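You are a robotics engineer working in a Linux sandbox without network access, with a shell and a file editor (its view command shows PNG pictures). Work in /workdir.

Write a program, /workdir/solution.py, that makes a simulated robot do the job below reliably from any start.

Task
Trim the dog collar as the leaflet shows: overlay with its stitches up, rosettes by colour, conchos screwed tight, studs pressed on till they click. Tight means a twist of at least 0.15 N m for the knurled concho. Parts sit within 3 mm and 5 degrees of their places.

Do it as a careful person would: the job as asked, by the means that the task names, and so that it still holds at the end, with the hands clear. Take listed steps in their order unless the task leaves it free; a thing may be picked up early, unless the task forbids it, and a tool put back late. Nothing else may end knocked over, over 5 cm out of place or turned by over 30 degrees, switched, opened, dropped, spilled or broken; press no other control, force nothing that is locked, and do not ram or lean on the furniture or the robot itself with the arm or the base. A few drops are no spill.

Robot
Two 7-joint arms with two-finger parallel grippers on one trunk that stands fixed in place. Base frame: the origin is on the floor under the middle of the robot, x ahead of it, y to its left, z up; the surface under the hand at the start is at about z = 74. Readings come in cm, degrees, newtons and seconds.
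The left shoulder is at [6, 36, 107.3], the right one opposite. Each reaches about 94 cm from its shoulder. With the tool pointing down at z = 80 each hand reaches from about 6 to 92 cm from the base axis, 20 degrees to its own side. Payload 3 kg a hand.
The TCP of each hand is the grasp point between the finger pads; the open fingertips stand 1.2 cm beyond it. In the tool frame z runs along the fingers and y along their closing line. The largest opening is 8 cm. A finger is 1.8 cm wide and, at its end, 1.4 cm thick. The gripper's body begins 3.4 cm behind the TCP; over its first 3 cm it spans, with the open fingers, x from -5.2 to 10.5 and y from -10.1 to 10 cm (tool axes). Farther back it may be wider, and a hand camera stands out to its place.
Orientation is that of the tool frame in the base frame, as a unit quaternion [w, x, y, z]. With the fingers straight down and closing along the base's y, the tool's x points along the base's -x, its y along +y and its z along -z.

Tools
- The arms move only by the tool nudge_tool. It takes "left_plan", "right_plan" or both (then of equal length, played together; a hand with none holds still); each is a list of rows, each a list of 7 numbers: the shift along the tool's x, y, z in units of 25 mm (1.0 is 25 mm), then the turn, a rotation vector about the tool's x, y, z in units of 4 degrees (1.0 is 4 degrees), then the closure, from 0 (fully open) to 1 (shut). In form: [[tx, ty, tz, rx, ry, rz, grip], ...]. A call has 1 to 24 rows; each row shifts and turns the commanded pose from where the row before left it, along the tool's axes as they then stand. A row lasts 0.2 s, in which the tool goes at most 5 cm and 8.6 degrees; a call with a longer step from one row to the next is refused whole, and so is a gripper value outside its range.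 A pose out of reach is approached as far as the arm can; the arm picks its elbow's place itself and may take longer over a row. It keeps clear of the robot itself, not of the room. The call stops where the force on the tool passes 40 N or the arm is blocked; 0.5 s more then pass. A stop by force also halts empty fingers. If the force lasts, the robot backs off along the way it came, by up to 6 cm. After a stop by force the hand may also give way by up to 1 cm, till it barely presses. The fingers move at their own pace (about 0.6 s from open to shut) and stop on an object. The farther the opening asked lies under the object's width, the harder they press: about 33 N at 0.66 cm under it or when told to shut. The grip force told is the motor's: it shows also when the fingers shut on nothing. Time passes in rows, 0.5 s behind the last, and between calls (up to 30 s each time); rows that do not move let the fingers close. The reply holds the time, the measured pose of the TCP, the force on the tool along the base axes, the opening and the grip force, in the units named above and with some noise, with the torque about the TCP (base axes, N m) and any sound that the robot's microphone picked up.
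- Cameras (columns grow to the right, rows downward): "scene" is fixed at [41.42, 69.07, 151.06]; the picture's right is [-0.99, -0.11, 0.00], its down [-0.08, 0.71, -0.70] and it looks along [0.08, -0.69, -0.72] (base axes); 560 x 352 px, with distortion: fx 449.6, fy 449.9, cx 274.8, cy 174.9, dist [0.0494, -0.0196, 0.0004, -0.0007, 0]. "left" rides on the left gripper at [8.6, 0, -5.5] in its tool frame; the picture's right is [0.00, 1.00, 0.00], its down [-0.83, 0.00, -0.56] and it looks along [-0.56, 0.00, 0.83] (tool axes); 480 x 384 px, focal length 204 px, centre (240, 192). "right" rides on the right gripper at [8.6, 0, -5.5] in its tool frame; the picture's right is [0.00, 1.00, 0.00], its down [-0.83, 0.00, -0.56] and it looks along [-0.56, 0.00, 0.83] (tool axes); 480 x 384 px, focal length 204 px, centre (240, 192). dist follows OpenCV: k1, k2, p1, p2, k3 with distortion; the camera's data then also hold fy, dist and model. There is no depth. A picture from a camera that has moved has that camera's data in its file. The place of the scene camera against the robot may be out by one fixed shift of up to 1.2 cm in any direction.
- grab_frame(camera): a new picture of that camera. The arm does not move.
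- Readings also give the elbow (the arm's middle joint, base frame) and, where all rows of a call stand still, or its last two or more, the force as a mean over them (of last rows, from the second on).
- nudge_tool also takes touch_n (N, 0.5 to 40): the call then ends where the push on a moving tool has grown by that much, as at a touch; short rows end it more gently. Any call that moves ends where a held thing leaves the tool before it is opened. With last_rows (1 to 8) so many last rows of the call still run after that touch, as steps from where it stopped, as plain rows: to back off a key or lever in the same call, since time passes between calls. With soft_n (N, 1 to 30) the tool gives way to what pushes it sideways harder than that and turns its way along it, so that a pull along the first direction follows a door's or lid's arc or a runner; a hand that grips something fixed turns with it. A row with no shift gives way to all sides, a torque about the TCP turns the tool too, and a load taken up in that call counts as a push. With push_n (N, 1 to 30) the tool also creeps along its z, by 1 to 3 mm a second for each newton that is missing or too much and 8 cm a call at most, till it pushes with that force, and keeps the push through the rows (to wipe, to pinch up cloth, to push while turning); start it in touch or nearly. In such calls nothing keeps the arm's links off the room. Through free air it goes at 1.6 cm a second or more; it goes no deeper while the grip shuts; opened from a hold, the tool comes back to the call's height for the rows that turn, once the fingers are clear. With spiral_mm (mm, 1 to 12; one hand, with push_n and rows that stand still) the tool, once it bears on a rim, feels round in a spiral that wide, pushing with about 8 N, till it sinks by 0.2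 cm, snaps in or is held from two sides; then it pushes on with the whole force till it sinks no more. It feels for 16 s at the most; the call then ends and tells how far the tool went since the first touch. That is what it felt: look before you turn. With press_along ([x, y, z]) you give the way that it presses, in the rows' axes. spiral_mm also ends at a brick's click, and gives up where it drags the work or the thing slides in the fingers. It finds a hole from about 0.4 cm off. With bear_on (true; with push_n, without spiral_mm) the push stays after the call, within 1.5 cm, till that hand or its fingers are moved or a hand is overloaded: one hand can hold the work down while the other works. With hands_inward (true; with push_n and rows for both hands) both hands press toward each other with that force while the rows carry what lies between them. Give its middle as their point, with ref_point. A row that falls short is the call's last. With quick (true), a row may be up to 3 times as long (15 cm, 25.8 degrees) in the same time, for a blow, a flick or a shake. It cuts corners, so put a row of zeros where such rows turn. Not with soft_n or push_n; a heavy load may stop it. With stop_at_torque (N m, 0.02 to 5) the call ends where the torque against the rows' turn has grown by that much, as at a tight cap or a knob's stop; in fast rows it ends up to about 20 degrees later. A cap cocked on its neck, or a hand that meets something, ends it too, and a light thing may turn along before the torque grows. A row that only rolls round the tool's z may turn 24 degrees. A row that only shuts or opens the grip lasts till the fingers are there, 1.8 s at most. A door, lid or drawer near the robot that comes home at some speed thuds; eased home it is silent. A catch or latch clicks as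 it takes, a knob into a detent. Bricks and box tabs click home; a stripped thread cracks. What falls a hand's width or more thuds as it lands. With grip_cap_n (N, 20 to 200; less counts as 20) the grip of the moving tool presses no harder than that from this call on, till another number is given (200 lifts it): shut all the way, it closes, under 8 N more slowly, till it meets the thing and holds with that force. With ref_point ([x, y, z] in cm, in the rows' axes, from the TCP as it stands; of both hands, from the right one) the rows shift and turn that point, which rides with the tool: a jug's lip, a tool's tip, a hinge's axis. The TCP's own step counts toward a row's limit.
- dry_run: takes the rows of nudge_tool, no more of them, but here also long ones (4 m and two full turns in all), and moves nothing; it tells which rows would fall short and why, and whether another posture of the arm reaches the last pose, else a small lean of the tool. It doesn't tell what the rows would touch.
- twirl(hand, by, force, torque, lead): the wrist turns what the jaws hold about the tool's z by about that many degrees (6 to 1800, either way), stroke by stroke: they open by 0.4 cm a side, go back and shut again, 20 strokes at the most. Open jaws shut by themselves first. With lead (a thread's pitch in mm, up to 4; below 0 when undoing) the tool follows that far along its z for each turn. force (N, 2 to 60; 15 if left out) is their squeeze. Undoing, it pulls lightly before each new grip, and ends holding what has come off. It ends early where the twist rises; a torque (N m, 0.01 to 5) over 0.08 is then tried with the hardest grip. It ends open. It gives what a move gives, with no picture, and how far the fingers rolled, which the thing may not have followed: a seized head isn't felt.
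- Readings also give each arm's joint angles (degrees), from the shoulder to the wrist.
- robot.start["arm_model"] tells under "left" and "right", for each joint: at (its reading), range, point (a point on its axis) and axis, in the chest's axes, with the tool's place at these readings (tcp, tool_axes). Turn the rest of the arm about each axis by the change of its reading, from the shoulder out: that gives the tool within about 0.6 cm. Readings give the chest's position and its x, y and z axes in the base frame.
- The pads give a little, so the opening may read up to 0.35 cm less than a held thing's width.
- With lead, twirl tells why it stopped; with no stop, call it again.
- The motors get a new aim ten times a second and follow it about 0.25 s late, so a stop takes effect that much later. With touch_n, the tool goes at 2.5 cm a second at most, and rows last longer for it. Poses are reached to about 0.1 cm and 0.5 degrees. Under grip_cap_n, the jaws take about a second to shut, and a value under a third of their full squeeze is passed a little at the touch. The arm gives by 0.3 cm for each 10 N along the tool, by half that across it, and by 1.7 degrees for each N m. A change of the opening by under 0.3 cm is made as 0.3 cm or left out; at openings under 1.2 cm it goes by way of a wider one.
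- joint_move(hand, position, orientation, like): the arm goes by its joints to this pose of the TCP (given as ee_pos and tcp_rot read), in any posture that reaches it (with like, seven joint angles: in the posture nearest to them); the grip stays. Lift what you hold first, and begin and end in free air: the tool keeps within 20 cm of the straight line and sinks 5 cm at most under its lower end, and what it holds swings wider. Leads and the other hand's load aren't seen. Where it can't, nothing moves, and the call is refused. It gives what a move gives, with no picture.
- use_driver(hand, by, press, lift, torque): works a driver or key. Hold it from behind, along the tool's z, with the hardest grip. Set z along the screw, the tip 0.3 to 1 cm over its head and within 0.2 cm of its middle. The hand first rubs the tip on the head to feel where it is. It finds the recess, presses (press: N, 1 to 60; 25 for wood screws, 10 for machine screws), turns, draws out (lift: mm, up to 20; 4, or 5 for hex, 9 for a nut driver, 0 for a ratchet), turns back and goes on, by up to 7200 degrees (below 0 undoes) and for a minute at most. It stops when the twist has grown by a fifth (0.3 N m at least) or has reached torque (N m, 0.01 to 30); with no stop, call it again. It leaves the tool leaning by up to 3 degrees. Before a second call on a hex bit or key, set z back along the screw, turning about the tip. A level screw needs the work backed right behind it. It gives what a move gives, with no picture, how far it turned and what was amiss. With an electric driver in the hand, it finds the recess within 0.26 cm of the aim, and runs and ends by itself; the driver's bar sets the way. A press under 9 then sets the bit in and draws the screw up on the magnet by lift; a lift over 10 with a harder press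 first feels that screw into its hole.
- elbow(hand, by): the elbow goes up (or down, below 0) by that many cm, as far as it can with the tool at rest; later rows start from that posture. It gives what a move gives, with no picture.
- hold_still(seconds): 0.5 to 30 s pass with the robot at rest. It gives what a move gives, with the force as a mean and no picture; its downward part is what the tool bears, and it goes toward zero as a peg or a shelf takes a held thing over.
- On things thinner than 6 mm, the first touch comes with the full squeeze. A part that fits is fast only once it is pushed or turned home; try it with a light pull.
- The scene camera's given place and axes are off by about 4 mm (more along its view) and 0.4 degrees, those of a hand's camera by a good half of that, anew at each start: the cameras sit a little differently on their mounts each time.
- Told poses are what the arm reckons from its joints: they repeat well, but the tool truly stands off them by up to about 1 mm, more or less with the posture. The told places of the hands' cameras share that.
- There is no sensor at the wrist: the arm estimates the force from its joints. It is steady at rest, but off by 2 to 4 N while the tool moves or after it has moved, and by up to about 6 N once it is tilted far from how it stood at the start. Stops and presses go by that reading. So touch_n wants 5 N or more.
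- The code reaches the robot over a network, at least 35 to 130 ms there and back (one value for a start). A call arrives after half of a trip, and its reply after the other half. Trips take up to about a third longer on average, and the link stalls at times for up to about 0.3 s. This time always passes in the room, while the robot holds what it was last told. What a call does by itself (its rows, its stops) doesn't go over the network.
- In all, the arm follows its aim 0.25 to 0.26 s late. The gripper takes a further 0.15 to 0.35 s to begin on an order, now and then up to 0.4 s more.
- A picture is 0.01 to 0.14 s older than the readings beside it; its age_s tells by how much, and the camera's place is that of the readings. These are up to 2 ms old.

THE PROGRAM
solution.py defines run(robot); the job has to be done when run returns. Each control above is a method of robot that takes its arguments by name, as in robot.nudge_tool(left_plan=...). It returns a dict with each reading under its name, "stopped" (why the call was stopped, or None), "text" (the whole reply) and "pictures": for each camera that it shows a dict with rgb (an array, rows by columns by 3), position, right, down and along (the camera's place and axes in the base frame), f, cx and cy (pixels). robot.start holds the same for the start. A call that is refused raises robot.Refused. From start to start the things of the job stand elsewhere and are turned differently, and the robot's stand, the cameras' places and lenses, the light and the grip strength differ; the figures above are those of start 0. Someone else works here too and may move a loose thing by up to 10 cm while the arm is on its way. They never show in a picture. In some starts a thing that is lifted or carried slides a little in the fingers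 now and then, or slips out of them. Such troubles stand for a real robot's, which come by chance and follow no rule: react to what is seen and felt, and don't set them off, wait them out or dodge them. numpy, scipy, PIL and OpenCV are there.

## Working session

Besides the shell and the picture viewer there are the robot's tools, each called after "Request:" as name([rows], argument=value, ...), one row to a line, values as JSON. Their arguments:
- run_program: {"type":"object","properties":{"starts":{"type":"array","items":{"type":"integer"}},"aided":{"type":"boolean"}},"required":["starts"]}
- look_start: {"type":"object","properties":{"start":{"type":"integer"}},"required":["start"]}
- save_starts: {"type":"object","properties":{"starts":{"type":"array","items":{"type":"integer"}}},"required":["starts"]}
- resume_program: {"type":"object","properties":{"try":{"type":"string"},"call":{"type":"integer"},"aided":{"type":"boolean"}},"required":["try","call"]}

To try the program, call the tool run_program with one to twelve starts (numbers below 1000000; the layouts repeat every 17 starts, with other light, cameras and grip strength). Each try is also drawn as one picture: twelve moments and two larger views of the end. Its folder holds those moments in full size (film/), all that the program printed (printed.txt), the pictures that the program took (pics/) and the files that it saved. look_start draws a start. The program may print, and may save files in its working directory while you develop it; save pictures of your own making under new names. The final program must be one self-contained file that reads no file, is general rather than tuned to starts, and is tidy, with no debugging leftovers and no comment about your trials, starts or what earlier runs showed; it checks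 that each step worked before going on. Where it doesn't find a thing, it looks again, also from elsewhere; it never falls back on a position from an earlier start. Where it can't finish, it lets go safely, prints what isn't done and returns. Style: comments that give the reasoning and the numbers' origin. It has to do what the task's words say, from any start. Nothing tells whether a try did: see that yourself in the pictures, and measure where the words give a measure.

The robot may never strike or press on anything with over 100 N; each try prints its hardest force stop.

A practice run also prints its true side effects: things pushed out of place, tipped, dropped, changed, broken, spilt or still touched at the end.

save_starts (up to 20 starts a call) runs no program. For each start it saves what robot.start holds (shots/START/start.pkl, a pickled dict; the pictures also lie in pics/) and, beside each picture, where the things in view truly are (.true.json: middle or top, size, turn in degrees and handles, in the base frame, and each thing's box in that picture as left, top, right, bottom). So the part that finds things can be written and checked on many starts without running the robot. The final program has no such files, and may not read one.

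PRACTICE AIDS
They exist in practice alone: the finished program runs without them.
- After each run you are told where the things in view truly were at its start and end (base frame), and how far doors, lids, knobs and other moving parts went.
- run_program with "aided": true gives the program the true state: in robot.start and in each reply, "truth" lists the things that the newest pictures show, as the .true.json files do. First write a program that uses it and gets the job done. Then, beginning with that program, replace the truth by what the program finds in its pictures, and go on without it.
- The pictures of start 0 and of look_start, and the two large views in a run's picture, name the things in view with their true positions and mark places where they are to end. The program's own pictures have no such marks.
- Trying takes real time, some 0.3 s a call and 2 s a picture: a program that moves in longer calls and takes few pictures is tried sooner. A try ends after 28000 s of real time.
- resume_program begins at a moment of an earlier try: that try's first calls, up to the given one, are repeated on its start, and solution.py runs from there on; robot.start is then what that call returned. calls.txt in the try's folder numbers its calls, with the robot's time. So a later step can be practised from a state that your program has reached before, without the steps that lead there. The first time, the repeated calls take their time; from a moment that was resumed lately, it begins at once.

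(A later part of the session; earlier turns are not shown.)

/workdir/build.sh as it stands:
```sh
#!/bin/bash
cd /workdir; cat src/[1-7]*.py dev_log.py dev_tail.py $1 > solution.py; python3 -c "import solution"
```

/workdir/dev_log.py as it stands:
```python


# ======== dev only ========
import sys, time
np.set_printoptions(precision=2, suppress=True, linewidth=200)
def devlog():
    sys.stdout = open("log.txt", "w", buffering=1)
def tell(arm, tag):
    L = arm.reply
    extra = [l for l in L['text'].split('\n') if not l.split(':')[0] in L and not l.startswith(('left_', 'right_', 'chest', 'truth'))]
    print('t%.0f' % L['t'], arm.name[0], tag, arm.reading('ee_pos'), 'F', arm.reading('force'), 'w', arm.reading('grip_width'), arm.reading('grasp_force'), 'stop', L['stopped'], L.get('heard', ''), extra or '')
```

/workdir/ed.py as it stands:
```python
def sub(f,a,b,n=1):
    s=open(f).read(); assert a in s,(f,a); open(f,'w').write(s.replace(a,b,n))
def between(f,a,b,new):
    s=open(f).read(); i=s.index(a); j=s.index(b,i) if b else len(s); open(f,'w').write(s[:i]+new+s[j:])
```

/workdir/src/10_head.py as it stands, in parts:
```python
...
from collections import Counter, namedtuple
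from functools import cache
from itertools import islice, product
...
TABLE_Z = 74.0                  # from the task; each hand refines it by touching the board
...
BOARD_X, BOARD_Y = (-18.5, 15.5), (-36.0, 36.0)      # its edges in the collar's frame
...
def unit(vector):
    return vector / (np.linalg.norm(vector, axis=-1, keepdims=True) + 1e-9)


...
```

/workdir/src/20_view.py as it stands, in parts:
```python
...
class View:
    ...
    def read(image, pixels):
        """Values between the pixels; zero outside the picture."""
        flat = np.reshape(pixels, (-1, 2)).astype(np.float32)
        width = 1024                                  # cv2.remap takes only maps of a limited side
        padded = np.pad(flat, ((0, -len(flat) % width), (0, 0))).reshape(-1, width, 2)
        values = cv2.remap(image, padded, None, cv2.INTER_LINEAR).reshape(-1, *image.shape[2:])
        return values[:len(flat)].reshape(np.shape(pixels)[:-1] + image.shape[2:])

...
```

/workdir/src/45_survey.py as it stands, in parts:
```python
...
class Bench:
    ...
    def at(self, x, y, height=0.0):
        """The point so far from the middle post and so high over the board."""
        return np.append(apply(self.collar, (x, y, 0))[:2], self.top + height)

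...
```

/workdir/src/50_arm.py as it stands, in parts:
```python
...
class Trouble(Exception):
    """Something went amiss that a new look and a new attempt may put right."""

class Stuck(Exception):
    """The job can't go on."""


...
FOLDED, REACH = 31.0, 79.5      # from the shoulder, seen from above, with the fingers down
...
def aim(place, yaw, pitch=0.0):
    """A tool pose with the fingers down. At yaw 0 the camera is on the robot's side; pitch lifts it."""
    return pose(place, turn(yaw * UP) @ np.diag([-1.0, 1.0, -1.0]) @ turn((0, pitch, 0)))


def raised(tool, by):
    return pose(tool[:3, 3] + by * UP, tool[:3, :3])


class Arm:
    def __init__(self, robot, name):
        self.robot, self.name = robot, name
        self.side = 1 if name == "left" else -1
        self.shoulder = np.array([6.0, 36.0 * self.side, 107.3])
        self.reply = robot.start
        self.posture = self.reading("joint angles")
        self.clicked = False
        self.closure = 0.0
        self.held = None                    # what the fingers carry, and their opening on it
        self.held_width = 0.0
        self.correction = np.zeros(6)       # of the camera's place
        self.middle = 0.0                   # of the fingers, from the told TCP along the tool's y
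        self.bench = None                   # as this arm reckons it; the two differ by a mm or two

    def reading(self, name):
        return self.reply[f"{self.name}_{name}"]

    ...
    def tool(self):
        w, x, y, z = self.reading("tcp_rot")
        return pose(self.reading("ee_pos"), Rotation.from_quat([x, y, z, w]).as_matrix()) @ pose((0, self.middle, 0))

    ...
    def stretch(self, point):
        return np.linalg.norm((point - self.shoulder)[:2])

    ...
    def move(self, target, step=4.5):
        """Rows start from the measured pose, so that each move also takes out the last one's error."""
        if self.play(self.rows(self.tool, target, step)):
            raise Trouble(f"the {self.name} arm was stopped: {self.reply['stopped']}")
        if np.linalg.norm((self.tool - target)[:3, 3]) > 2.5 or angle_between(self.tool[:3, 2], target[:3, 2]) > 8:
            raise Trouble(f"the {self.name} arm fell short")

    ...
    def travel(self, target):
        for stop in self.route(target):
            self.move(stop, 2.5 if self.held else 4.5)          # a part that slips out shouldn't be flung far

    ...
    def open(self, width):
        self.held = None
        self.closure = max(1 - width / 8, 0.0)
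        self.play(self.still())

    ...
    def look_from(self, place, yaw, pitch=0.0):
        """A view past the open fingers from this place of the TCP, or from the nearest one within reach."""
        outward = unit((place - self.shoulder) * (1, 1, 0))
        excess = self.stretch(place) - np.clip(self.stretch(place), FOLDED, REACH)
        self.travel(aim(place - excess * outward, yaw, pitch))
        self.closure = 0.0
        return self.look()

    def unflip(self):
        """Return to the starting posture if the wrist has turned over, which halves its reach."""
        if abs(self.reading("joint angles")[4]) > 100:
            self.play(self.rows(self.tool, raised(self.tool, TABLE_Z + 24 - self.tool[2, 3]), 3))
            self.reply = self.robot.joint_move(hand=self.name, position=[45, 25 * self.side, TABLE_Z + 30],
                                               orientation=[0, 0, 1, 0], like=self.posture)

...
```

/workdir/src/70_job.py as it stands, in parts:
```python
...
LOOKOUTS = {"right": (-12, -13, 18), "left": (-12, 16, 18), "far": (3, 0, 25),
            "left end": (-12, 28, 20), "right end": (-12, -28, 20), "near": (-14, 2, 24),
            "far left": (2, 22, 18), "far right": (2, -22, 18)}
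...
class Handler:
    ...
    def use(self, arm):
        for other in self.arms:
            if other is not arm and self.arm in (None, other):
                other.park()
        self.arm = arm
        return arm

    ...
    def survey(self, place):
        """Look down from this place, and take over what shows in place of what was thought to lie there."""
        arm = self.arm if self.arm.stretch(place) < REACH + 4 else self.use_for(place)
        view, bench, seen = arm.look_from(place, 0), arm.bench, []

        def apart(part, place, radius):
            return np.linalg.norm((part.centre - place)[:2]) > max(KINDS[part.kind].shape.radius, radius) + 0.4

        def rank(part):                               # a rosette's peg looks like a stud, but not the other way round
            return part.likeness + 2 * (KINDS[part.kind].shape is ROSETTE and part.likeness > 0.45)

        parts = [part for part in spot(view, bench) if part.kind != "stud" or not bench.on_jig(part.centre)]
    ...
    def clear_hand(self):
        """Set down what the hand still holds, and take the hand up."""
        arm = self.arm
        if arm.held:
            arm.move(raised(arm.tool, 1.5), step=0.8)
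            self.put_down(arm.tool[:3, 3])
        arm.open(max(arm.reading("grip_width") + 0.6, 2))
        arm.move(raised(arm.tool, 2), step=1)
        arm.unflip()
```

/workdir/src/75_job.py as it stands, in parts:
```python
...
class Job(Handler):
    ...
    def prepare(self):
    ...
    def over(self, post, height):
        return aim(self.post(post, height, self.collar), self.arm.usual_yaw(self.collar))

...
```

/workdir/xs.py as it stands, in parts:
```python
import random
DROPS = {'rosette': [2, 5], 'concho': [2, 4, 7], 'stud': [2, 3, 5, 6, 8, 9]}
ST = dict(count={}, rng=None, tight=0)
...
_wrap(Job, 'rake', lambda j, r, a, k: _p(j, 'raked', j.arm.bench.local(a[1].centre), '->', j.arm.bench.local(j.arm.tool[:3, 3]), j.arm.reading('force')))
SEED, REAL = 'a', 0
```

Request:
run_program(starts=[24,29,0,2], aided=true)

```text
start 24: the program crashed; ended at 4 s after 2 calls; force stops 1, the hardest at 40 N; side effects: none; picture: runs/020_start24/film.png
truly, at the start (base frame, cm): overlay strap middle [69.7, 6.5, 76.3], turned -90.0 degrees; teal leather rosette middle [64.0, 28.5, 76.4], turned -90.0 degrees; red leather rosette middle [64.0, -7.5, 76.4], turned -90.0 degrees; cream leather rosette middle [64.0, -15.5, 76.4], turned -90.0 degrees; red leather rosette middle [64.0, 20.5, 76.4], turned -90.0 degrees; teal leather rosette middle [64.0, 12.5, 76.4], turned -90.0 degrees; knurled concho middle [46.8, 28.7, 76.1], turned 11.0 degrees; knurled concho middle [48.8, 20.9, 76.1], turned 17.0 degrees; knurled concho middle [50.9, 14.9, 76.1], turned 104.0 degrees; knurled concho middle [39.1, 21.2, 76.1], turned -57.0 degrees; knurled concho middle [43.4, 13.3, 76.1], turned -51.0 degrees; brass stud middle [50.6, 2.3, 76.0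], turned -97.0 degrees; brass stud middle [50.0, -6.5, 76.0], turned 90.0 degrees; brass stud middle [51.5, -12.2, 76.0], turned 23.0 degrees; brass stud middle [37.8, 0.9, 74.6], turned -134.0 degrees; brass stud middle [44.5, -6.5, 76.0], turned 90.0 degrees
truly, at the end (base frame, cm): overlay strap middle [69.7, 6.5, 76.3], turned -90.0 degrees; teal leather rosette middle [64.0, 28.5, 76.4], turned -90.0 degrees; red leather rosette middle [64.0, -7.5, 76.4], turned -90.0 degrees; cream leather rosette middle [64.0, -15.5, 76.4], turned -90.0 degrees; red leather rosette middle [64.0, 20.5, 76.4], turned -90.0 degrees; teal leather rosette middle [64.0, 12.5, 76.4], turned -90.0 degrees; knurled concho middle [46.8, 28.7, 76.1], turned 11.0 degrees; knurled concho middle [48.8, 20.9, 76.1], turned 17.0 degrees; knurled concho middle [50.9, 14.9, 76.1], turned 104.0 degrees; knurled concho middle [39.1, 21.2, 76.1], turned -57.0 degrees; knurled concho middle [43.4, 13.3, 76.1], turned -51.0 degrees; brass stud middle [50.6, 2.3, 76.0], turned -97.0 degrees; brass stud middle [50.0, -6.5, 76.0], turned 90.0 degrees; brass stud middle [51.5, -12.2, 76.0], turned 23.0 degrees; brass stud middle [37.8, 0.9, 74.6], turned -134.0 degrees; brass stud middle [44.5, -6.5, 76.0], turned 90.0 degrees
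Traceback (most recent call last):
  File "solution.py", line 1613, in run
    job.withdraw()
    ~~~~~~~~~~~~^^
  File "solution.py", line 1539, in withdraw
    for step in [self.clear_hand] * bool(arm.held) + [lambda: arm.open(max(arm.reading("grip_width") + 0.6, 2)), arm.park]:
                                         ^^^^^^^^
AttributeError: 'NoneType' object has no attribute 'held'

start 29: the program crashed; ended at 4 s after 2 calls; force stops 1, the hardest at 40 N; side effects: none; picture: runs/020_start29/film.png
truly, at the start (base frame, cm): overlay strap middle [64.7, 6.5, 76.3], turned -90.0 degrees; teal leather rosette middle [59.0, 28.5, 76.4], turned -90.0 degrees; red leather rosette middle [59.0, -7.5, 76.4], turned -90.0 degrees; cream leather rosette middle [59.0, -15.5, 76.4], turned -90.0 degrees; red leather rosette middle [59.0, 20.5, 76.4], turned -90.0 degrees; teal leather rosette middle [59.0, 12.5, 76.4], turned -90.0 degrees; knurled concho middle [45.0, 28.5, 76.1], turned 90.0 degrees; knurled concho middle [46.0, 19.1, 76.1], turned -156.0 degrees; knurled concho middle [44.9, 13.8, 76.1], turned 128.0 degrees; knurled concho middle [37.0, 21.0, 76.1], turned 18.0 degrees; knurled concho middle [30.1, 13.9, 74.7], turned 157.0 degrees; brass stud middle [45.0, -1.5, 76.0], turned 90.0 degrees; brass stud middle [46.4, -8.1, 76.0], turned 62.0 degrees; brass stud middle [45.0, -11.5, 76.0], turned 90.0 degrees; brass stud middle [35.2, -4.8, 76.0], turned -62.0 degrees; brass stud middle [39.4, -10.0, 76.0], turned 1.0 degrees
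truly, at the end (base frame, cm): overlay strap middle [64.7, 6.5, 76.3], turned -90.0 degrees; teal leather rosette middle [59.0, 28.5, 76.4], turned -90.0 degrees; red leather rosette middle [59.0, -7.5, 76.4], turned -90.0 degrees; cream leather rosette middle [59.0, -15.5, 76.4], turned -90.0 degrees; red leather rosette middle [59.0, 20.5, 76.4], turned -90.0 degrees; teal leather rosette middle [59.0, 12.5, 76.4], turned -90.0 degrees; knurled concho middle [45.0, 28.5, 76.1], turned 90.0 degrees; knurled concho middle [46.0, 19.1, 76.1], turned -156.0 degrees; knurled concho middle [44.9, 13.8, 76.1], turned 128.0 degrees; knurled concho middle [37.0, 21.0, 76.1], turned 18.0 degrees; knurled concho middle [30.1, 13.9, 74.7], turned 157.0 degrees; brass stud middle [45.0, -1.5, 76.0], turned 90.0 degrees; brass stud middle [46.4, -8.1, 76.0], turned 62.0 degrees; brass stud middle [45.0, -11.5, 76.0], turned 90.0 degrees; brass stud middle [35.2, -4.8, 76.0], turned -62.0 degrees; brass stud middle [39.4, -10.0, 76.0], turned 1.0 degrees
Traceback (most recent call last):
  File "solution.py", line 1613, in run
    job.withdraw()
    ~~~~~~~~~~~~^^
  File "solution.py", line 1539, in withdraw
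    for step in [self.clear_hand] * bool(arm.held) + [lambda: arm.open(max(arm.reading("grip_width") + 0.6, 2)), arm.park]:
                                         ^^^^^^^^
AttributeError: 'NoneType' object has no attribute 'held'

start 0: the program crashed; ended at 4 s after 2 calls; force stops 1, the hardest at 40 N; side effects: none; picture: runs/020_start0/film.png
truly, at the start (base frame, cm): overlay strap middle [69.7, 1.5, 76.3], turned -90.0 degrees; teal leather rosette middle [64.0, 23.5, 76.4], turned -90.0 degrees; red leather rosette middle [64.0, -12.5, 76.4], turned -90.0 degrees; cream leather rosette middle [64.0, -20.5, 76.4], turned -90.0 degrees; red leather rosette middle [64.0, 15.5, 76.4], turned -90.0 degrees; teal leather rosette middle [64.0, 7.5, 76.4], turned -90.0 degrees; knurled concho middle [46.6, 29.5, 76.1], turned 13.0 degrees; knurled concho middle [48.8, 21.5, 76.1], turned -82.0 degrees; knurled concho middle [47.8, 12.7, 76.1], turned 148.0 degrees; knurled concho middle [36.1, 18.4, 74.7], turned 6.0 degrees; knurled concho middle [37.4, 7.2, 75.2], turned -47.0 degrees; brass stud middle [46.7, -3.8, 76.0], turned -57.0 degrees; brass stud middle [50.0, -11.5, 76.0], turned 90.0 degrees; brass stud middle [50.0, -16.5, 76.0], turned 90.0 degrees; brass stud middle [39.3, -5.4, 76.0], turned 14.0 degrees; brass stud middle [43.9, -13.1, 76.0], turned 75.0 degrees
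truly, at the end (base frame, cm): overlay strap middle [69.7, 1.5, 76.3], turned -90.0 degrees; teal leather rosette middle [64.0, 23.5, 76.4], turned -90.0 degrees; red leather rosette middle [64.0, -12.5, 76.4], turned -90.0 degrees; cream leather rosette middle [64.0, -20.5, 76.4], turned -90.0 degrees; red leather rosette middle [64.0, 15.5, 76.4], turned -90.0 degrees; teal leather rosette middle [64.0, 7.5, 76.4], turned -90.0 degrees; knurled concho middle [46.6, 29.5, 76.1], turned 13.0 degrees; knurled concho middle [48.8, 21.5, 76.1], turned -82.0 degrees; knurled concho middle [47.8, 12.7, 76.1], turned 148.0 degrees; knurled concho middle [36.1, 18.4, 74.7], turned 6.0 degrees; knurled concho middle [37.4, 7.2, 75.2], turned -47.0 degrees; brass stud middle [46.7, -3.8, 76.0], turned -57.0 degrees; brass stud middle [50.0, -11.5, 76.0], turned 90.0 degrees; brass stud middle [50.0, -16.5, 76.0], turned 90.0 degrees; brass stud middle [39.3, -5.4, 76.0], turned 14.0 degrees; brass stud middle [43.9, -13.1, 76.0], turned 75.0 degrees
Traceback (most recent call last):
  File "solution.py", line 1613, in run
    job.withdraw()
    ~~~~~~~~~~~~^^
  File "solution.py", line 1539, in withdraw
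    for step in [self.clear_hand] * bool(arm.held) + [lambda: arm.open(max(arm.reading("grip_width") + 0.6, 2)), arm.park]:
                                         ^^^^^^^^
AttributeError: 'NoneType' object has no attribute 'held'

start 2: the program ran to its end; ended at 159 s after 128 calls; force stops 0; side effects: none; picture: runs/020_start2/film.png
truly, at the start (base frame, cm): overlay strap middle [74.7, -8.5, 76.3], turned -90.0 degrees; teal leather rosette middle [69.0, 13.5, 76.4], turned -90.0 degrees; red leather rosette middle [69.0, -22.5, 76.4], turned -90.0 degrees; cream leather rosette middle [69.0, -30.5, 76.4], turned -90.0 degrees; red leather rosette middle [69.0, 5.5, 76.4], turned -90.0 degrees; teal leather rosette middle [69.0, -2.5, 76.4], turned -90.0 degrees; knurled concho middle [53.9, 17.1, 76.1], turned -40.0 degrees; knurled concho middle [55.1, 11.0, 76.1], turned -128.0 degrees; knurled concho middle [55.1, -2.5, 76.1], turned -40.0 degrees; knurled concho middle [43.7, 10.9, 76.1], turned -104.0 degrees; knurled concho middle [48.8, -4.1, 76.1], turned 65.0 degrees; brass stud middle [57.4, -17.8, 76.0], turned 8.0 degrees; brass stud middle [51.6, -21.5, 76.0], turned 67.0 degrees; brass stud middle [56.7, -27.1, 76.0], turned -159.0 degrees; brass stud middle [44.2, -19.7, 76.0], turned 92.0 degrees; brass stud middle [40.7, -24.6, 74.6], turned -65.0 degrees
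truly, at the end (base frame, cm): overlay strap middle [74.7, -8.5, 76.3], turned -90.0 degrees; teal leather rosette middle [69.0, 13.5, 76.4], turned -90.0 degrees; red leather rosette middle [69.0, -22.5, 76.4], turned -90.0 degrees; cream leather rosette middle [69.0, -30.5, 76.4], turned -90.0 degrees; red leather rosette middle [69.0, 5.5, 76.4], turned -90.0 degrees; teal leather rosette middle [69.0, -2.5, 76.4], turned -90.0 degrees; knurled concho middle [53.9, 17.1, 76.1], turned -40.0 degrees; knurled concho middle [55.1, 11.0, 76.1], turned -128.0 degrees; knurled concho middle [55.1, -2.5, 76.1], turned -40.0 degrees; knurled concho middle [43.7, 10.9, 76.1], turned -104.0 degrees; knurled concho middle [48.8, -4.1, 76.1], turned 65.0 degrees; brass stud middle [57.4, -17.8, 76.0], turned 8.0 degrees; brass stud middle [51.6, -21.5, 76.0], turned 67.0 degrees; brass stud middle [56.7, -27.1, 76.0], turned -159.0 degrees; brass stud middle [44.2, -19.7, 76.0], turned 92.0 degrees; brass stud middle [40.7, -24.6, 74.6], turned -65.0 degrees
159.4
```

```bash
cd /workdir && cat runs/020_start24/log.txt | cut -c1-400 | grep -v "^  File\|^    [a-z~]"; cat runs/020_start2/log.txt | cut -c1-200 | tail -22; ls runs/020_start24/film
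```

```text
   #2 nudge_tool t4 [40.66, -54.93, 101.01] F [-0.7, 2.2, 0.5] w 8.01 ['stops so far: 1, the hardest at 40 N', 'stopped in row 13 (right hand): the force on the tool passed its limit at 40 N (the readings are from after the stop); the commanded pose is now the measured one']
Traceback (most recent call last):
<run_path>.Trouble: the right arm was stopped: stopped in row 13 (right hand): the force on the tool passed its limit at 40 N (the readings are from after the stop); the commanded pose is now the measured one

#42 t53 29:55 r loose cre(7,-21)1.6 red(7,-13)1.0 stu(-16,-18)1.0 stu(-18,-11)0.8 stu(-11,-13)0.7 stu(-6,-18)0.6 stu(-21,-16)0.6 stu(-5,-9)0.5 con(-7,6)0.4 con(-13,5)0.3 red(7,14)1.2 tea(7,6)1.0 tea(7
#68 t86 30:58 r cal [-0.33  0.05 -0.21 -0.03  0.07  0.22] mid 0.11 [61.91 -8.48 75.87] yaw -0.00
#75 t94 31:14 r colours ('teal rosette', 'red rosette', 'cream rosette', 'red rosette', 'teal rosette')
left right [ 50.12 -21.52  93.47] [ 49.95 -21.48  93.36] 72 ok [27.1, 45.0, 35.1, 80.3, -27.3, 63.2, 66.7] [28.0, 19.39, 124.89]
left left [50.1   7.48 93.47] [50.27  7.53 93.44] 53 ok [-8.4, 10.1, 41.3, 130.9, -9.7, 41.9, 39.3] [18.29, 32.3, 137.29]
left far [ 65.11  -8.51 100.47] [ 65.16  -8.44 100.4 ] 74 ok [14.4, 44.1, 34.4, 70.1, -24.5, 72.9, 48.5] [30.9, 24.82, 125.3]
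left left end [50.09 19.48 95.47] [50.14 19.42 95.45] 47 ok [-15.9, -3.6, 36.7, 141.0, 3.2, 42.0, 18.4] [11.8, 32.49, 139.3]
left right end skip
left near [48.11 -6.52 99.47] [48.04 -6.49 99.59] 60 ok [0.9, 18.6, 47.6, 112.8, -16.5, 55.4, 56.3] [21.31, 29.69, 135.5]
left far left [64.1  13.49 93.47] [63.98 13.51 93.42] 62 ok [-13.6, 26.9, 37.8, 109.6, -20.7, 50.5, 34.7] [26.7, 35.78, 132.51]
left far right skip
parked [ 35.98  62.   100.04] [-48.4, -21.1, 7.7, 152.0, 3.8, 48.9, -43.8] [4.3, 32.49, 139.7]
right right [ 49.91 -21.48  93.42] [ 50.08 -21.56  93.34] 46 ok [54.4, -2.0, -36.5, 143.4, -2.2, 38.3, 19.7] [13.2, -34.39, 139.09]
right left [49.91  7.52 93.42] [50.11  7.47 93.4 ] 62 ok [66.6, 23.0, -23.6, 110.8, 11.8, 48.7, 36.8] [16.7, -19.6, 133.4]
right far [ 64.91  -8.48 100.42] [ 64.82  -8.53 100.4 ] 65 ok [51.9, 23.8, -30.7, 100.0, 13.6, 60.1, 16.5] [21.2, -23.5, 133.4]
right left end [49.91 19.52 95.42] [50.01 19.65 95.56] 71 ok [68.2, 36.5, -21.3, 85.6, 14.7, 60.4, 43.5] [18.01, -13.9, 128.09]
right right end [ 49.91 -36.48  95.42] [ 49.74 -36.53  95.4 ] 44 ok [47.4, -12.7, -49.2, 147.3, -14.5, 41.7, 10.0] [9.49, -41.39, 139.3]
right near [47.91 -6.48 99.42] [47.87 -6.47 99.41] 51 ok [60.5, -0.7, -25.3, 131.6, -0.7, 48.9, 35.8] [12.49, -31.6, 139.0]
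right far left [63.91 13.52 93.42] [63.78 13.56 93.38] 76 ok [53.8, 49.7, -21.0, 66.3, 17.4, 67.1, 32.6] [25.6, -14.3, 121.91]
right far right [ 63.91 -30.48  93.42] [ 63.89 -30.45  93.41] 58 ok [37.7, 18.6, -33.4, 119.2, 14.4, 46.1, -4.4] [21.91, -29.41, 135.0]
parked [ 36.22 -62.   100.02] [11.7, -32.4, -52.4, 150.0, -31.2, 55.1, -17.1] [-5.09, -45.0, 136.7]
ALL DONE
00_0s.png
01_0s.png
02_0s.png
03_0s.png
04_0s.png
05_0s.png
06_4s.png
07_4s.png
08_4s.png
09_4s.png
10_4s.png
11_4s.png
```

View /workdir/runs/020_start24/film.png

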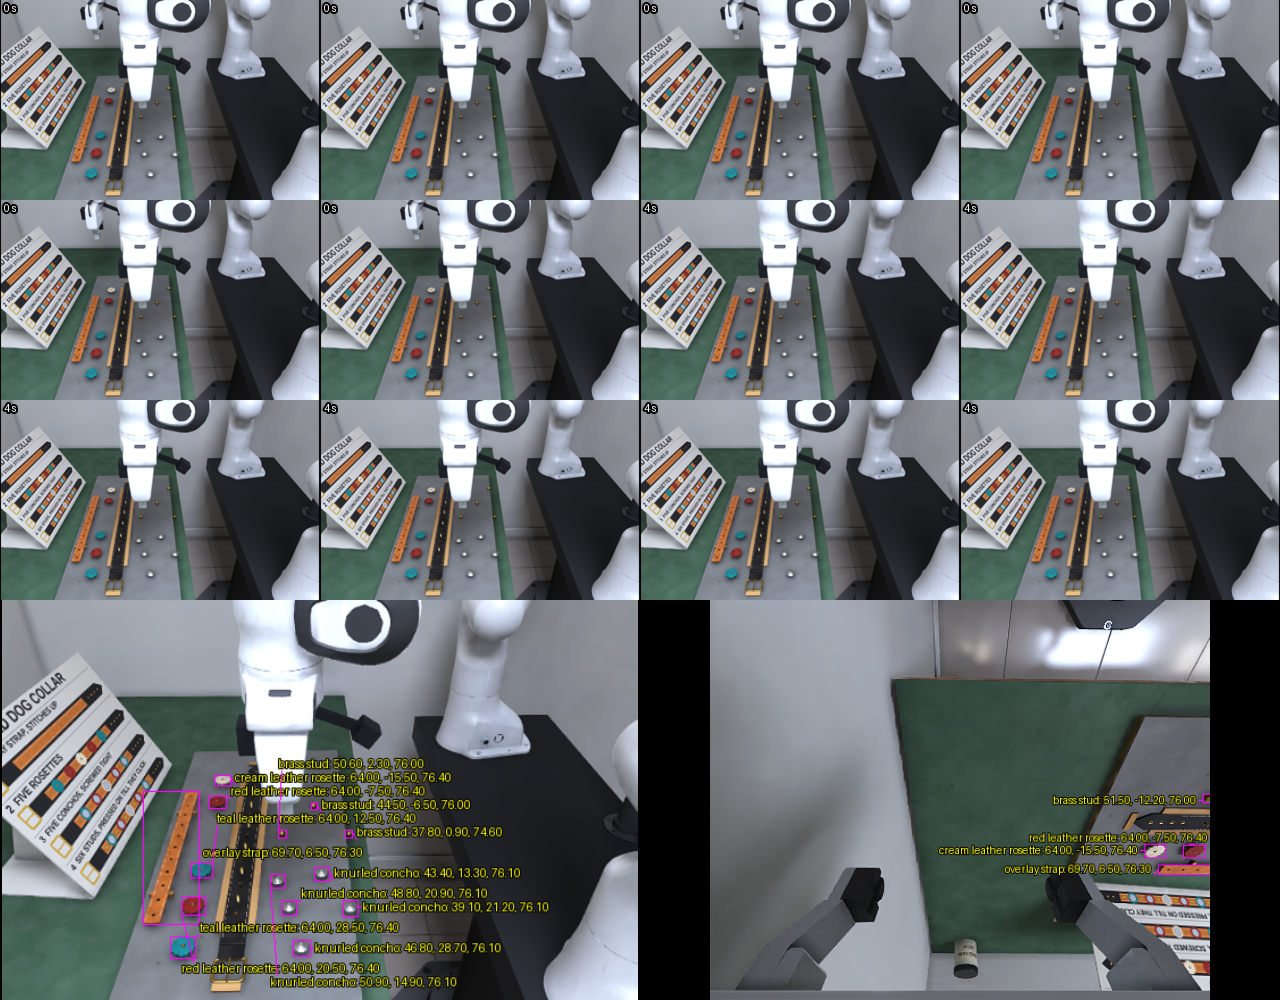

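```bash
cd /workdir && head -qn1 runs/020_start{29,0}/log.txt | cut -c1-90; python3 - <<'E'
from ed import *
sub('src/50_arm.py','''class Stuck(Exception):''','''class Short(Trouble):
    """The arm didn't get all the way."""


class Stuck(Exception):''')
sub('src/50_arm.py','''            raise Trouble(f"the {self.name} arm fell short")''','''            self.cramped = True
            raise Short(f"the {self.name} arm fell short")''')
sub('src/50_arm.py','''        self.clicked = False
''','''        self.cramped = False                # it has fallen short since it last had that posture
        self.clicked = False
''')
sub('src/50_arm.py','''        self.travel(aim(place - excess * outward, yaw, pitch))
''','''        with suppress(Short):                         # a view from elsewhere is still a true one
            self.travel(aim(place - excess * outward, yaw, pitch))
''')
between('src/50_arm.py','    def unflip(self):',None,'''    def straighten(self):
        """Return to the starting posture if the elbow has wandered off or the wrist has turned over."""
        if self.cramped or abs(self.reading("joint angles")[4]) > 100:
            place = [45, 20 * self.side, TABLE_Z + 30]                    # well clear of the board and the leaflet
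            with suppress(Short):
                self.move(raised(self.tool, TABLE_Z + 24 - self.tool[2, 3]))
                self.travel(aim(place, 0))
            with suppress(self.robot.Refused):
                self.reply = self.robot.joint_move(hand=self.name, position=place, orientation=[0, 0, 1, 0], like=self.posture)
            self.cramped = False

    def park(self):
        """Out of the other arm's way: 18 beyond the board's end, and as far from the wall behind the table's."""
        y = self.bench.collar[1, 3] + (BOARD_Y[1] + 18) * self.side if self.bench else 46 * self.side
        with suppress(Short):
            self.travel(raised(self.tool, 4))
        self.travel(aim((40, y, TABLE_Z + 26), 0))


''')
sub('src/10_head.py','from functools import cache','from contextlib import suppress\nfrom functools import cache')
sub('src/70_job.py','arm.unflip()','arm.straighten()')
sub('src/75_job.py','''        arm = self.arm
        for step in [self.clear_hand]''','''        arm = self.arm or self.arms[0]
        for step in [self.clear_hand]''')
E
cat > x_look.py <<'E'
def work(job):
    job.prepare()
    for arm in job.arms:
        job.use(arm)
        for name in ('right','left','far','left end','right end','near','far left','far right')*2:
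            p=arm.bench.at(*LOOKOUTS[name])
            if arm.stretch(p) >= REACH+4: print(arm.name,name,'skip'); continue
            with suppress(Short): arm.travel(aim(p-max(arm.stretch(p)-REACH,0)*unit((p-arm.shoulder)*(1,1,0)),0))
            print(arm.name,name,p,arm.tool[:3,3],'%.0f'%arm.stretch(p),arm.cramped,arm.reading('joint angles'),arm.reading('elbow'))
        arm.cramped=True; job.clear_hand(); print('straight',arm.tool[:3,3],arm.reading('joint angles'),arm.reading('elbow'),arm.reading('grip_width'))
        arm.park(); print('parked',arm.tool[:3,3],arm.reading('joint angles'),arm.reading('elbow'))
E
./build.sh x_look.py
```

```text
   #2 nudge_tool t4 [40.59, -54.91, 102.09] F [0.8, -0.3, -0.2] w 8.01 ['stops so far: 1, 
   #2 nudge_tool t4 [37.12, -59.93, 100.27] F [1.2, 3.2, 1.3] w 8.0 ['stops so far: 1, the
```

Request:
run_program(starts=[24,29,16,2], aided=true)

```text
start 24: the program ran to its end; ended at 198 s after 126 calls; force stops 0; side effects: none; picture: runs/021_start24/film.png
truly, at the start (base frame, cm): overlay strap middle [69.7, 6.5, 76.3], turned -90.0 degrees; teal leather rosette middle [64.0, 28.5, 76.4], turned -90.0 degrees; red leather rosette middle [64.0, -7.5, 76.4], turned -90.0 degrees; cream leather rosette middle [64.0, -15.5, 76.4], turned -90.0 degrees; red leather rosette middle [64.0, 20.5, 76.4], turned -90.0 degrees; teal leather rosette middle [64.0, 12.5, 76.4], turned -90.0 degrees; knurled concho middle [46.8, 28.7, 76.1], turned 11.0 degrees; knurled concho middle [48.8, 20.9, 76.1], turned 17.0 degrees; knurled concho middle [50.9, 14.9, 76.1], turned 104.0 degrees; knurled concho middle [39.1, 21.2, 76.1], turned -57.0 degrees; knurled concho middle [43.4, 13.3, 76.1], turned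 -51.0 degrees; brass stud middle [50.6, 2.3, 76.0], turned -97.0 degrees; brass stud middle [50.0, -6.5, 76.0], turned 90.0 degrees; brass stud middle [51.5, -12.2, 76.0], turned 23.0 degrees; brass stud middle [37.8, 0.9, 74.6], turned -134.0 degrees; brass stud middle [44.5, -6.5, 76.0], turned 90.0 degrees
truly, at the end (base frame, cm): overlay strap middle [69.7, 6.5, 76.3], turned -90.0 degrees; teal leather rosette middle [64.0, 28.5, 76.4], turned -90.0 degrees; red leather rosette middle [64.0, -7.5, 76.4], turned -90.0 degrees; cream leather rosette middle [64.0, -15.5, 76.4], turned -90.0 degrees; red leather rosette middle [64.0, 20.5, 76.4], turned -90.0 degrees; teal leather rosette middle [64.0, 12.5, 76.4], turned -90.0 degrees; knurled concho middle [46.8, 28.7, 76.1], turned 11.0 degrees; knurled concho middle [48.8, 20.9, 76.1], turned 17.0 degrees; knurled concho middle [50.9, 14.9, 76.1], turned 104.0 degrees; knurled concho middle [43.4, 13.3, 76.1], turned -51.0 degrees; brass stud middle [50.6, 2.3, 76.0], turned -97.0 degrees; brass stud middle [50.0, -6.5, 76.0], turned 90.0 degrees; brass stud middle [51.5, -12.2, 76.0], turned 23.0 degrees; brass stud middle [37.8, 0.9, 74.6], turned -134.0 degrees; brass stud middle [44.5, -6.5, 76.0], turned 90.0 degrees; brass stud middle [39.0, -17.1, 76.0], turned -153.0 degrees
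198.0

start 29: the program ran to its end; ended at 193 s after 128 calls; force stops 0; side effects: none; picture: runs/021_start29/film.png
truly, at the start (base frame, cm): overlay strap middle [64.7, 6.5, 76.3], turned -90.0 degrees; teal leather rosette middle [59.0, 28.5, 76.4], turned -90.0 degrees; red leather rosette middle [59.0, -7.5, 76.4], turned -90.0 degrees; cream leather rosette middle [59.0, -15.5, 76.4], turned -90.0 degrees; red leather rosette middle [59.0, 20.5, 76.4], turned -90.0 degrees; teal leather rosette middle [59.0, 12.5, 76.4], turned -90.0 degrees; knurled concho middle [45.0, 28.5, 76.1], turned 90.0 degrees; knurled concho middle [46.0, 19.1, 76.1], turned -156.0 degrees; knurled concho middle [44.9, 13.8, 76.1], turned 128.0 degrees; knurled concho middle [37.0, 21.0, 76.1], turned 18.0 degrees; knurled concho middle [30.1, 13.9, 74.7], turned 157.0 degrees; brass stud middle [45.0, -1.5, 76.0], turned 90.0 degrees; brass stud middle [46.4, -8.1, 76.0], turned 62.0 degrees; brass stud middle [45.0, -11.5, 76.0], turned 90.0 degrees; brass stud middle [35.2, -4.8, 76.0], turned -62.0 degrees; brass stud middle [39.4, -10.0, 76.0], turned 1.0 degrees
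truly, at the end (base frame, cm): overlay strap middle [64.7, 6.5, 76.3], turned -90.0 degrees; teal leather rosette middle [59.0, 28.5, 76.4], turned -90.0 degrees; red leather rosette middle [59.0, -7.5, 76.4], turned -90.0 degrees; cream leather rosette middle [59.0, -15.5, 76.4], turned -90.0 degrees; red leather rosette middle [59.0, 20.5, 76.4], turned -90.0 degrees; teal leather rosette middle [59.0, 12.5, 76.4], turned -90.0 degrees; knurled concho middle [45.0, 28.5, 76.1], turned 90.0 degrees; knurled concho middle [46.0, 19.1, 76.1], turned -156.0 degrees; knurled concho middle [44.9, 13.8, 76.1], turned 128.0 degrees; knurled concho middle [37.0, 21.0, 76.1], turned 18.0 degrees; knurled concho middle [30.1, 13.9, 74.7], turned 157.0 degrees; brass stud middle [45.0, -1.5, 76.0], turned 90.0 degrees; brass stud middle [46.4, -8.1, 76.0], turned 62.0 degrees; brass stud middle [45.0, -11.5, 76.0], turned 90.0 degrees; brass stud middle [35.2, -4.8, 76.0], turned -62.0 degrees; brass stud middle [39.4, -10.0, 76.0], turned 1.0 degrees
192.9

start 16: the program ran to its end; ended at 205 s after 128 calls; force stops 0; side effects: none; picture: runs/021_start16/film.png
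truly, at the start (base frame, cm): overlay strap middle [59.7, 1.5, 76.3], turned -90.0 degrees; teal leather rosette middle [54.0, 23.5, 76.4], turned -90.0 degrees; red leather rosette middle [54.0, -12.5, 76.4], turned -90.0 degrees; cream leather rosette middle [54.0, -20.5, 76.4], turned -90.0 degrees; red leather rosette middle [54.0, 15.5, 76.4], turned -90.0 degrees; teal leather rosette middle [54.0, 7.5, 76.4], turned -90.0 degrees; knurled concho middle [41.0, 22.5, 76.1], turned 108.0 degrees; knurled concho middle [40.0, 17.5, 76.1], turned 90.0 degrees; knurled concho middle [39.6, 3.8, 76.1], turned 22.0 degrees; knurled concho middle [32.3, 20.1, 76.1], turned 73.0 degrees; knurled concho middle [30.9, 9.1, 76.1], turned 49.0 degrees; brass stud middle [42.0, -3.0, 76.0], turned 119.0 degrees; brass stud middle [40.0, -11.5, 76.0], turned 90.0 degrees; brass stud middle [40.0, -16.5, 76.0], turned 90.0 degrees; brass stud middle [36.5, -5.0, 76.0], turned 130.0 degrees; brass stud middle [36.2, -11.7, 76.0], turned 157.0 degrees
truly, at the end (base frame, cm): overlay strap middle [59.7, 1.5, 76.3], turned -90.0 degrees; teal leather rosette middle [54.0, 23.5, 76.4], turned -90.0 degrees; red leather rosette middle [54.0, -12.5, 76.4], turned -90.0 degrees; cream leather rosette middle [54.0, -20.5, 76.4], turned -90.0 degrees; red leather rosette middle [54.0, 15.5, 76.4], turned -90.0 degrees; teal leather rosette middle [54.0, 7.5, 76.4], turned -90.0 degrees; knurled concho middle [41.0, 22.5, 76.1], turned 108.0 degrees; knurled concho middle [40.0, 17.5, 76.1], turned 90.0 degrees; knurled concho middle [39.6, 3.8, 76.1], turned 22.0 degrees; knurled concho middle [32.3, 20.1, 76.1], turned 73.0 degrees; knurled concho middle [30.9, 9.1, 76.1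], turned 49.0 degrees; brass stud middle [42.0, -3.0, 76.0], turned 119.0 degrees; brass stud middle [40.0, -11.5, 76.0], turned 90.0 degrees; brass stud middle [40.0, -16.5, 76.0], turned 90.0 degrees; brass stud middle [36.5, -5.0, 76.0], turned 130.0 degrees; brass stud middle [36.2, -11.7, 76.0], turned 157.0 degrees
205.3

start 2: the program ran to its end; ended at 185 s after 124 calls; force stops 0; side effects: none; picture: runs/021_start2/film.png
truly, at the start (base frame, cm): overlay strap middle [74.7, -8.5, 76.3], turned -90.0 degrees; teal leather rosette middle [69.0, 13.5, 76.4], turned -90.0 degrees; red leather rosette middle [69.0, -22.5, 76.4], turned -90.0 degrees; cream leather rosette middle [69.0, -30.5, 76.4], turned -90.0 degrees; red leather rosette middle [69.0, 5.5, 76.4], turned -90.0 degrees; teal leather rosette middle [69.0, -2.5, 76.4], turned -90.0 degrees; knurled concho middle [53.9, 17.1, 76.1], turned -40.0 degrees; knurled concho middle [55.1, 11.0, 76.1], turned -128.0 degrees; knurled concho middle [55.1, -2.5, 76.1], turned -40.0 degrees; knurled concho middle [43.7, 10.9, 76.1], turned -104.0 degrees; knurled concho middle [48.8, -4.1, 76.1], turned 65.0 degrees; brass stud middle [57.4, -17.8, 76.0], turned 8.0 degrees; brass stud middle [51.6, -21.5, 76.0], turned 67.0 degrees; brass stud middle [56.7, -27.1, 76.0], turned -159.0 degrees; brass stud middle [44.2, -19.7, 76.0], turned 92.0 degrees; brass stud middle [40.7, -24.6, 74.6], turned -65.0 degrees
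truly, at the end (base frame, cm): overlay strap middle [74.7, -8.5, 76.3], turned -90.0 degrees; teal leather rosette middle [69.0, 13.5, 76.4], turned -90.0 degrees; red leather rosette middle [69.0, -22.5, 76.4], turned -90.0 degrees; cream leather rosette middle [69.0, -30.5, 76.4], turned -90.0 degrees; red leather rosette middle [69.0, 5.5, 76.4], turned -90.0 degrees; teal leather rosette middle [69.0, -2.5, 76.4], turned -90.0 degrees; knurled concho middle [53.9, 17.1, 76.1], turned -40.0 degrees; knurled concho middle [55.1, 11.0, 76.1], turned -128.0 degrees; knurled concho middle [55.1, -2.5, 76.1], turned -40.0 degrees; knurled concho middle [48.8, -4.1, 76.1], turned 65.0 degrees; brass stud middle [57.4, -17.8, 76.0], turned 8.0 degrees; brass stud middle [51.6, -21.5, 76.0], turned 67.0 degrees; brass stud middle [56.7, -27.1, 76.0], turned -159.0 degrees; brass stud middle [44.2, -19.7, 76.0], turned 92.0 degrees; brass stud middle [40.7, -24.6, 74.6], turned -65.0 degrees; brass stud middle [46.2, -26.7, 76.0], turned -76.0 degrees
185.2
```

```bash
cd /workdir && for s in 24 29 16 2; do echo == $s; grep -a "True \|straight\|parked\|joint_move\|Trouble\|ALL" runs/021_start$s/log.txt | cut -c1-230; done; grep -a "^left" runs/021_start24/log.txt | cut -c1-170
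```

```text
== 24
   #98 joint_move t147 [45.01, 20.04, 103.96] F [0.5, -0.3, -1.4] w 8.01 []
straight [ 45.01  20.04 103.96] [8.1, -20.3, 13.8, 144.5, 5.6, 55.3, 18.0] [2.3, 34.52, 139.71] 8.01
parked [40.12 60.42 99.86] [-13.0, -17.6, -22.7, 147.8, -8.7, 49.1, -29.2] [2.99, 38.62, 139.72]
   #121 joint_move t193 [45.01, -20.01, 104.03] F [-0.9, 0.4, -1.1] w 8.01 []
straight [ 45.01 -20.   104.03] [2.9, -20.9, 18.7, 144.5, 8.2, 55.5, 15.7] [1.9, -33.6, 139.61] 8.01
parked [ 39.87 -47.39 100.2 ] [-12.1, -28.8, -6.8, 158.2, -4.0, 50.4, -15.4] [-2.1, -35.31, 138.89]
ALL DONE
== 29
   #98 joint_move t136 [45.05, 20.0, 104.03] F [-0.2, 0.1, 0.3] w 7.98 []
straight [ 45.05  19.92 104.03] [21.6, -19.6, 0.7, 144.4, 0.1, 55.3, 22.0] [3.3, 37.01, 139.81] 7.98
parked [39.85 60.49 99.97] [0.3, -20.5, -36.4, 147.8, -15.4, 50.1, -24.5] [1.2, 40.89, 139.21]
   #123 joint_move t188 [45.0, -19.95, 103.99] F [-1.5, 0.5, 0.6] w 8.01 []
straight [ 45.   -20.   103.99] [-18.4, -25.3, 39.0, 143.9, 18.7, 57.7, 7.6] [0.32, -28.59, 138.61] 8.01
parked [ 39.98 -47.44  99.98] [-30.4, -28.8, 12.3, 158.0, 7.7, 50.7, -24.5] [-0.21, -30.42, 138.89]
ALL DONE
== 16
   #98 joint_move t150 [45.02, 19.99, 104.06] F [-1.3, -0.4, -1.7] w 7.99 []
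straight [ 45.02  19.93 104.06] [8.2, -20.4, 13.7, 144.5, 5.6, 55.3, 18.1] [2.32, 34.61, 139.69] 7.99
parked [ 40.01  55.6  100.01] [-11.6, -22.3, -18.8, 152.1, -9.0, 49.8, -23.5] [0.81, 37.59, 139.51]
   #123 joint_move t200 [45.03, -19.97, 104.0] F [0.4, -0.1, 0.1] w 7.99 []
straight [ 45.03 -20.02 104.  ] [3.3, -20.7, 18.5, 144.3, 7.6, 55.6, 16.3] [2.0, -33.61, 139.6] 7.99
parked [ 39.91 -52.32  99.92] [-14.3, -24.9, -11.8, 155.2, -5.9, 49.5, -21.0] [-0.21, -36.21, 139.41]
ALL DONE
== 2
   #94 joint_move t131 [45.01, 20.02, 103.96] F [1.5, 1.2, -0.9] w 7.99 []
straight [ 45.01  20.08 103.96] [3.1, -20.8, 18.5, 144.4, 7.9, 55.6, 16.1] [2.01, 33.6, 139.6] 7.99
parked [ 39.97  45.45 100.04] [-10.7, -29.6, -5.1, 159.1, -3.0, 50.5, -13.3] [-2.4, 35.2, 138.8]
   #119 joint_move t180 [45.04, -20.07, 103.96] F [-0.3, 0.3, 0.3] w 7.99 []
straight [ 45.04 -19.96 103.96] [8.6, -20.2, 13.1, 144.5, 5.8, 55.3, 17.6] [2.39, -34.68, 139.71] 7.99
parked [ 39.8  -62.47 100.15] [-13.2, -16.3, -25.0, 146.0, -8.9, 49.0, -31.4] [3.59, -38.99, 139.7]
ALL DONE
left right [45.   -6.62 93.4 ] [45.   -6.46 93.29] 58 False [7.7, 19.6, 41.0, 120.3, -18.0, 46.0, 59.7] [21.61, 28.39, 135.0]
left left [44.96 22.38 93.4 ] [44.95 22.26 93.49] 41 False [-10.1, -11.2, 30.6, 152.4, 9.1, 37.8, 12.7] [7.6, 31.98, 139.7]
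left far [ 59.98   6.4  100.4 ] [ 59.9    6.51 100.48] 62 False [-2.9, 17.7, 34.1, 108.8, -11.8, 56.8, 36.4] [22.31, 32.2, 135.29]
left left end [44.94 34.38 95.4 ] [44.91 34.33 95.35] 39 False [-18.7, -17.5, 22.4, 155.8, 9.8, 41.1, -4.5] [4.91, 32.32, 139.71]
left right end [ 45.02 -21.62  95.4 ] [ 44.81 -21.6   95.51] 70 False [25.2, 39.1, 39.3, 88.6, -26.7, 62.3, 70.9] [26.3, 20.7, 127.8]
left near [42.98  8.38 99.4 ] [43.08  8.37 99.27] 46 False [-6.4, -11.8, 42.9, 141.1, 11.0, 47.4, 28.1] [6.1, 30.41, 139.5]
left far left [58.95 28.4  93.4 ] [59.02 28.48 93.4 ] 53 False [-19.7, 10.1, 27.9, 129.2, -6.9, 42.2, 12.8] [19.3, 36.69, 137.11]
left far right [ 59.01 -15.6   93.4 ] [ 59.12 -15.6   93.3 ] 74 False [23.6, 47.3, 30.1, 73.9, -24.2, 65.4, 56.0] [30.08, 21.0, 123.5]
left right [45.   -6.62 93.4 ] [45.08 -6.78 93.35] 58 False [10.1, 19.4, 38.7, 119.8, -16.7, 45.8, 59.0] [21.41, 28.02, 135.01]
left left [44.96 22.38 93.4 ] [44.94 22.49 93.43] 41 False [-7.5, -11.1, 27.6, 153.0, 8.9, 36.9, 12.4] [7.62, 32.4, 139.7]
left far [ 59.98   6.4  100.4 ] [ 60.08   6.34 100.25] 62 False [-0.2, 18.3, 31.6, 107.7, -11.6, 57.6, 36.4] [22.62, 31.69, 135.11]
left left end [44.94 34.38 95.4 ] [44.89 34.34 95.36] 39 False [-16.4, -17.5, 19.9, 156.0, 9.2, 40.7, -4.7] [4.8, 32.7, 139.79]
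left right end [ 45.02 -21.62  95.4 ] [ 45.36 -21.53  95.38] 70 False [26.3, 38.9, 37.4, 88.2, -25.7, 61.9, 70.1] [26.12, 20.51, 127.8]
left near [42.98  8.38 99.4 ] [42.94  8.43 99.24] 46 False [-3.8, -11.4, 40.3, 141.1, 10.0, 47.9, 29.4] [6.3, 30.69, 139.5]
left far left [58.95 28.4  93.4 ] [58.93 28.42 93.47] 53 False [-17.0, 9.6, 25.2, 129.5, -5.7, 41.9, 12.1] [19.11, 36.32, 137.19]
left far right [ 59.01 -15.6   93.4 ] [ 59.01 -15.59  93.04] 74 False [24.3, 46.7, 28.7, 74.8, -23.0, 64.3, 55.7] [29.8, 20.91, 123.69]
```

```bash
cd /workdir && cat xd.py; cp -r src src_v21; cat > xs2.py <<'E'
exec(open('/workdir/xs.py').read()) if False else None
E
python3 - <<'E'
s=open('/workdir/xs.py').read()
s=s.replace("DROPS = {'rosette': [2, 5], 'concho': [2, 4, 7], 'stud': [2, 3, 5, 6, 8, 9]}","DROPS = {'rosette': [4], 'concho': [4, 6], 'stud': [3, 7]}").replace("SEED, REAL = 'a', 0","SEED, REAL = 'b', 5")
open('/workdir/xs2.py','w').write(s)
E
./build.sh xs2.py
```

```text
import random
DROPS = {'overlay': [1], 'rosette': [2, 5], 'concho': [2, 5], 'stud': [1, 3, 6]}
ST = dict(count={}, left=None, rng=None, tight=0)
_grasp0 = Arm.grasp
def _g(self, kind, *a):
    _grasp0(self, kind, *a)
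    ST['rng'] = ST['rng'] or random.Random(str(self.robot.start['left_ee_pos']) + str(self.correction) + SEED)
    k = kind.split()[-1]; ST['count'][k] = ST['count'].get(k, 0) + 1
    ST['left'] = ST['rng'].randint(2, 6) if ST['count'][k] in DROPS[k] else None
    if k == 'overlay' and ST['rng'].random() < 0.5: ST['left'] = None
Arm.grasp = _g
_play0 = Arm.play
def _pl(self, rows, **o):
    if self.held and ST['left'] is not None:
        ST['left'] -= 1
        if ST['left'] <= 0:
            ST['left'] = None
            cut = ST['rng'].randint(0, len(rows) - 1) if not o else 0
            if cut: _play0(self, rows[:cut])
            print('DROP', self.held.kind, self.tool[:3, 3])
            h, self.held = self.held, None
            _play0(self, [[0, 0, 0, 0, 0, 0, 1 - (self.held_width + 0.7) / 8]]); _play0(self, [[0, 0, 0, 0, 0, 0, 1 - (self.held_width + 0.7) / 8]] * 3)
            raise Trouble('induced drop')
    return _play0(self, rows, **o)
Arm.play = _pl
_t0 = Job.tighten
def _t(self, post):
    ST['tight'] += 1
    if ST['tight'] <= REAL: _t0(self, post)
Job.tighten = _t
SEED, REAL = 'a', 1
```

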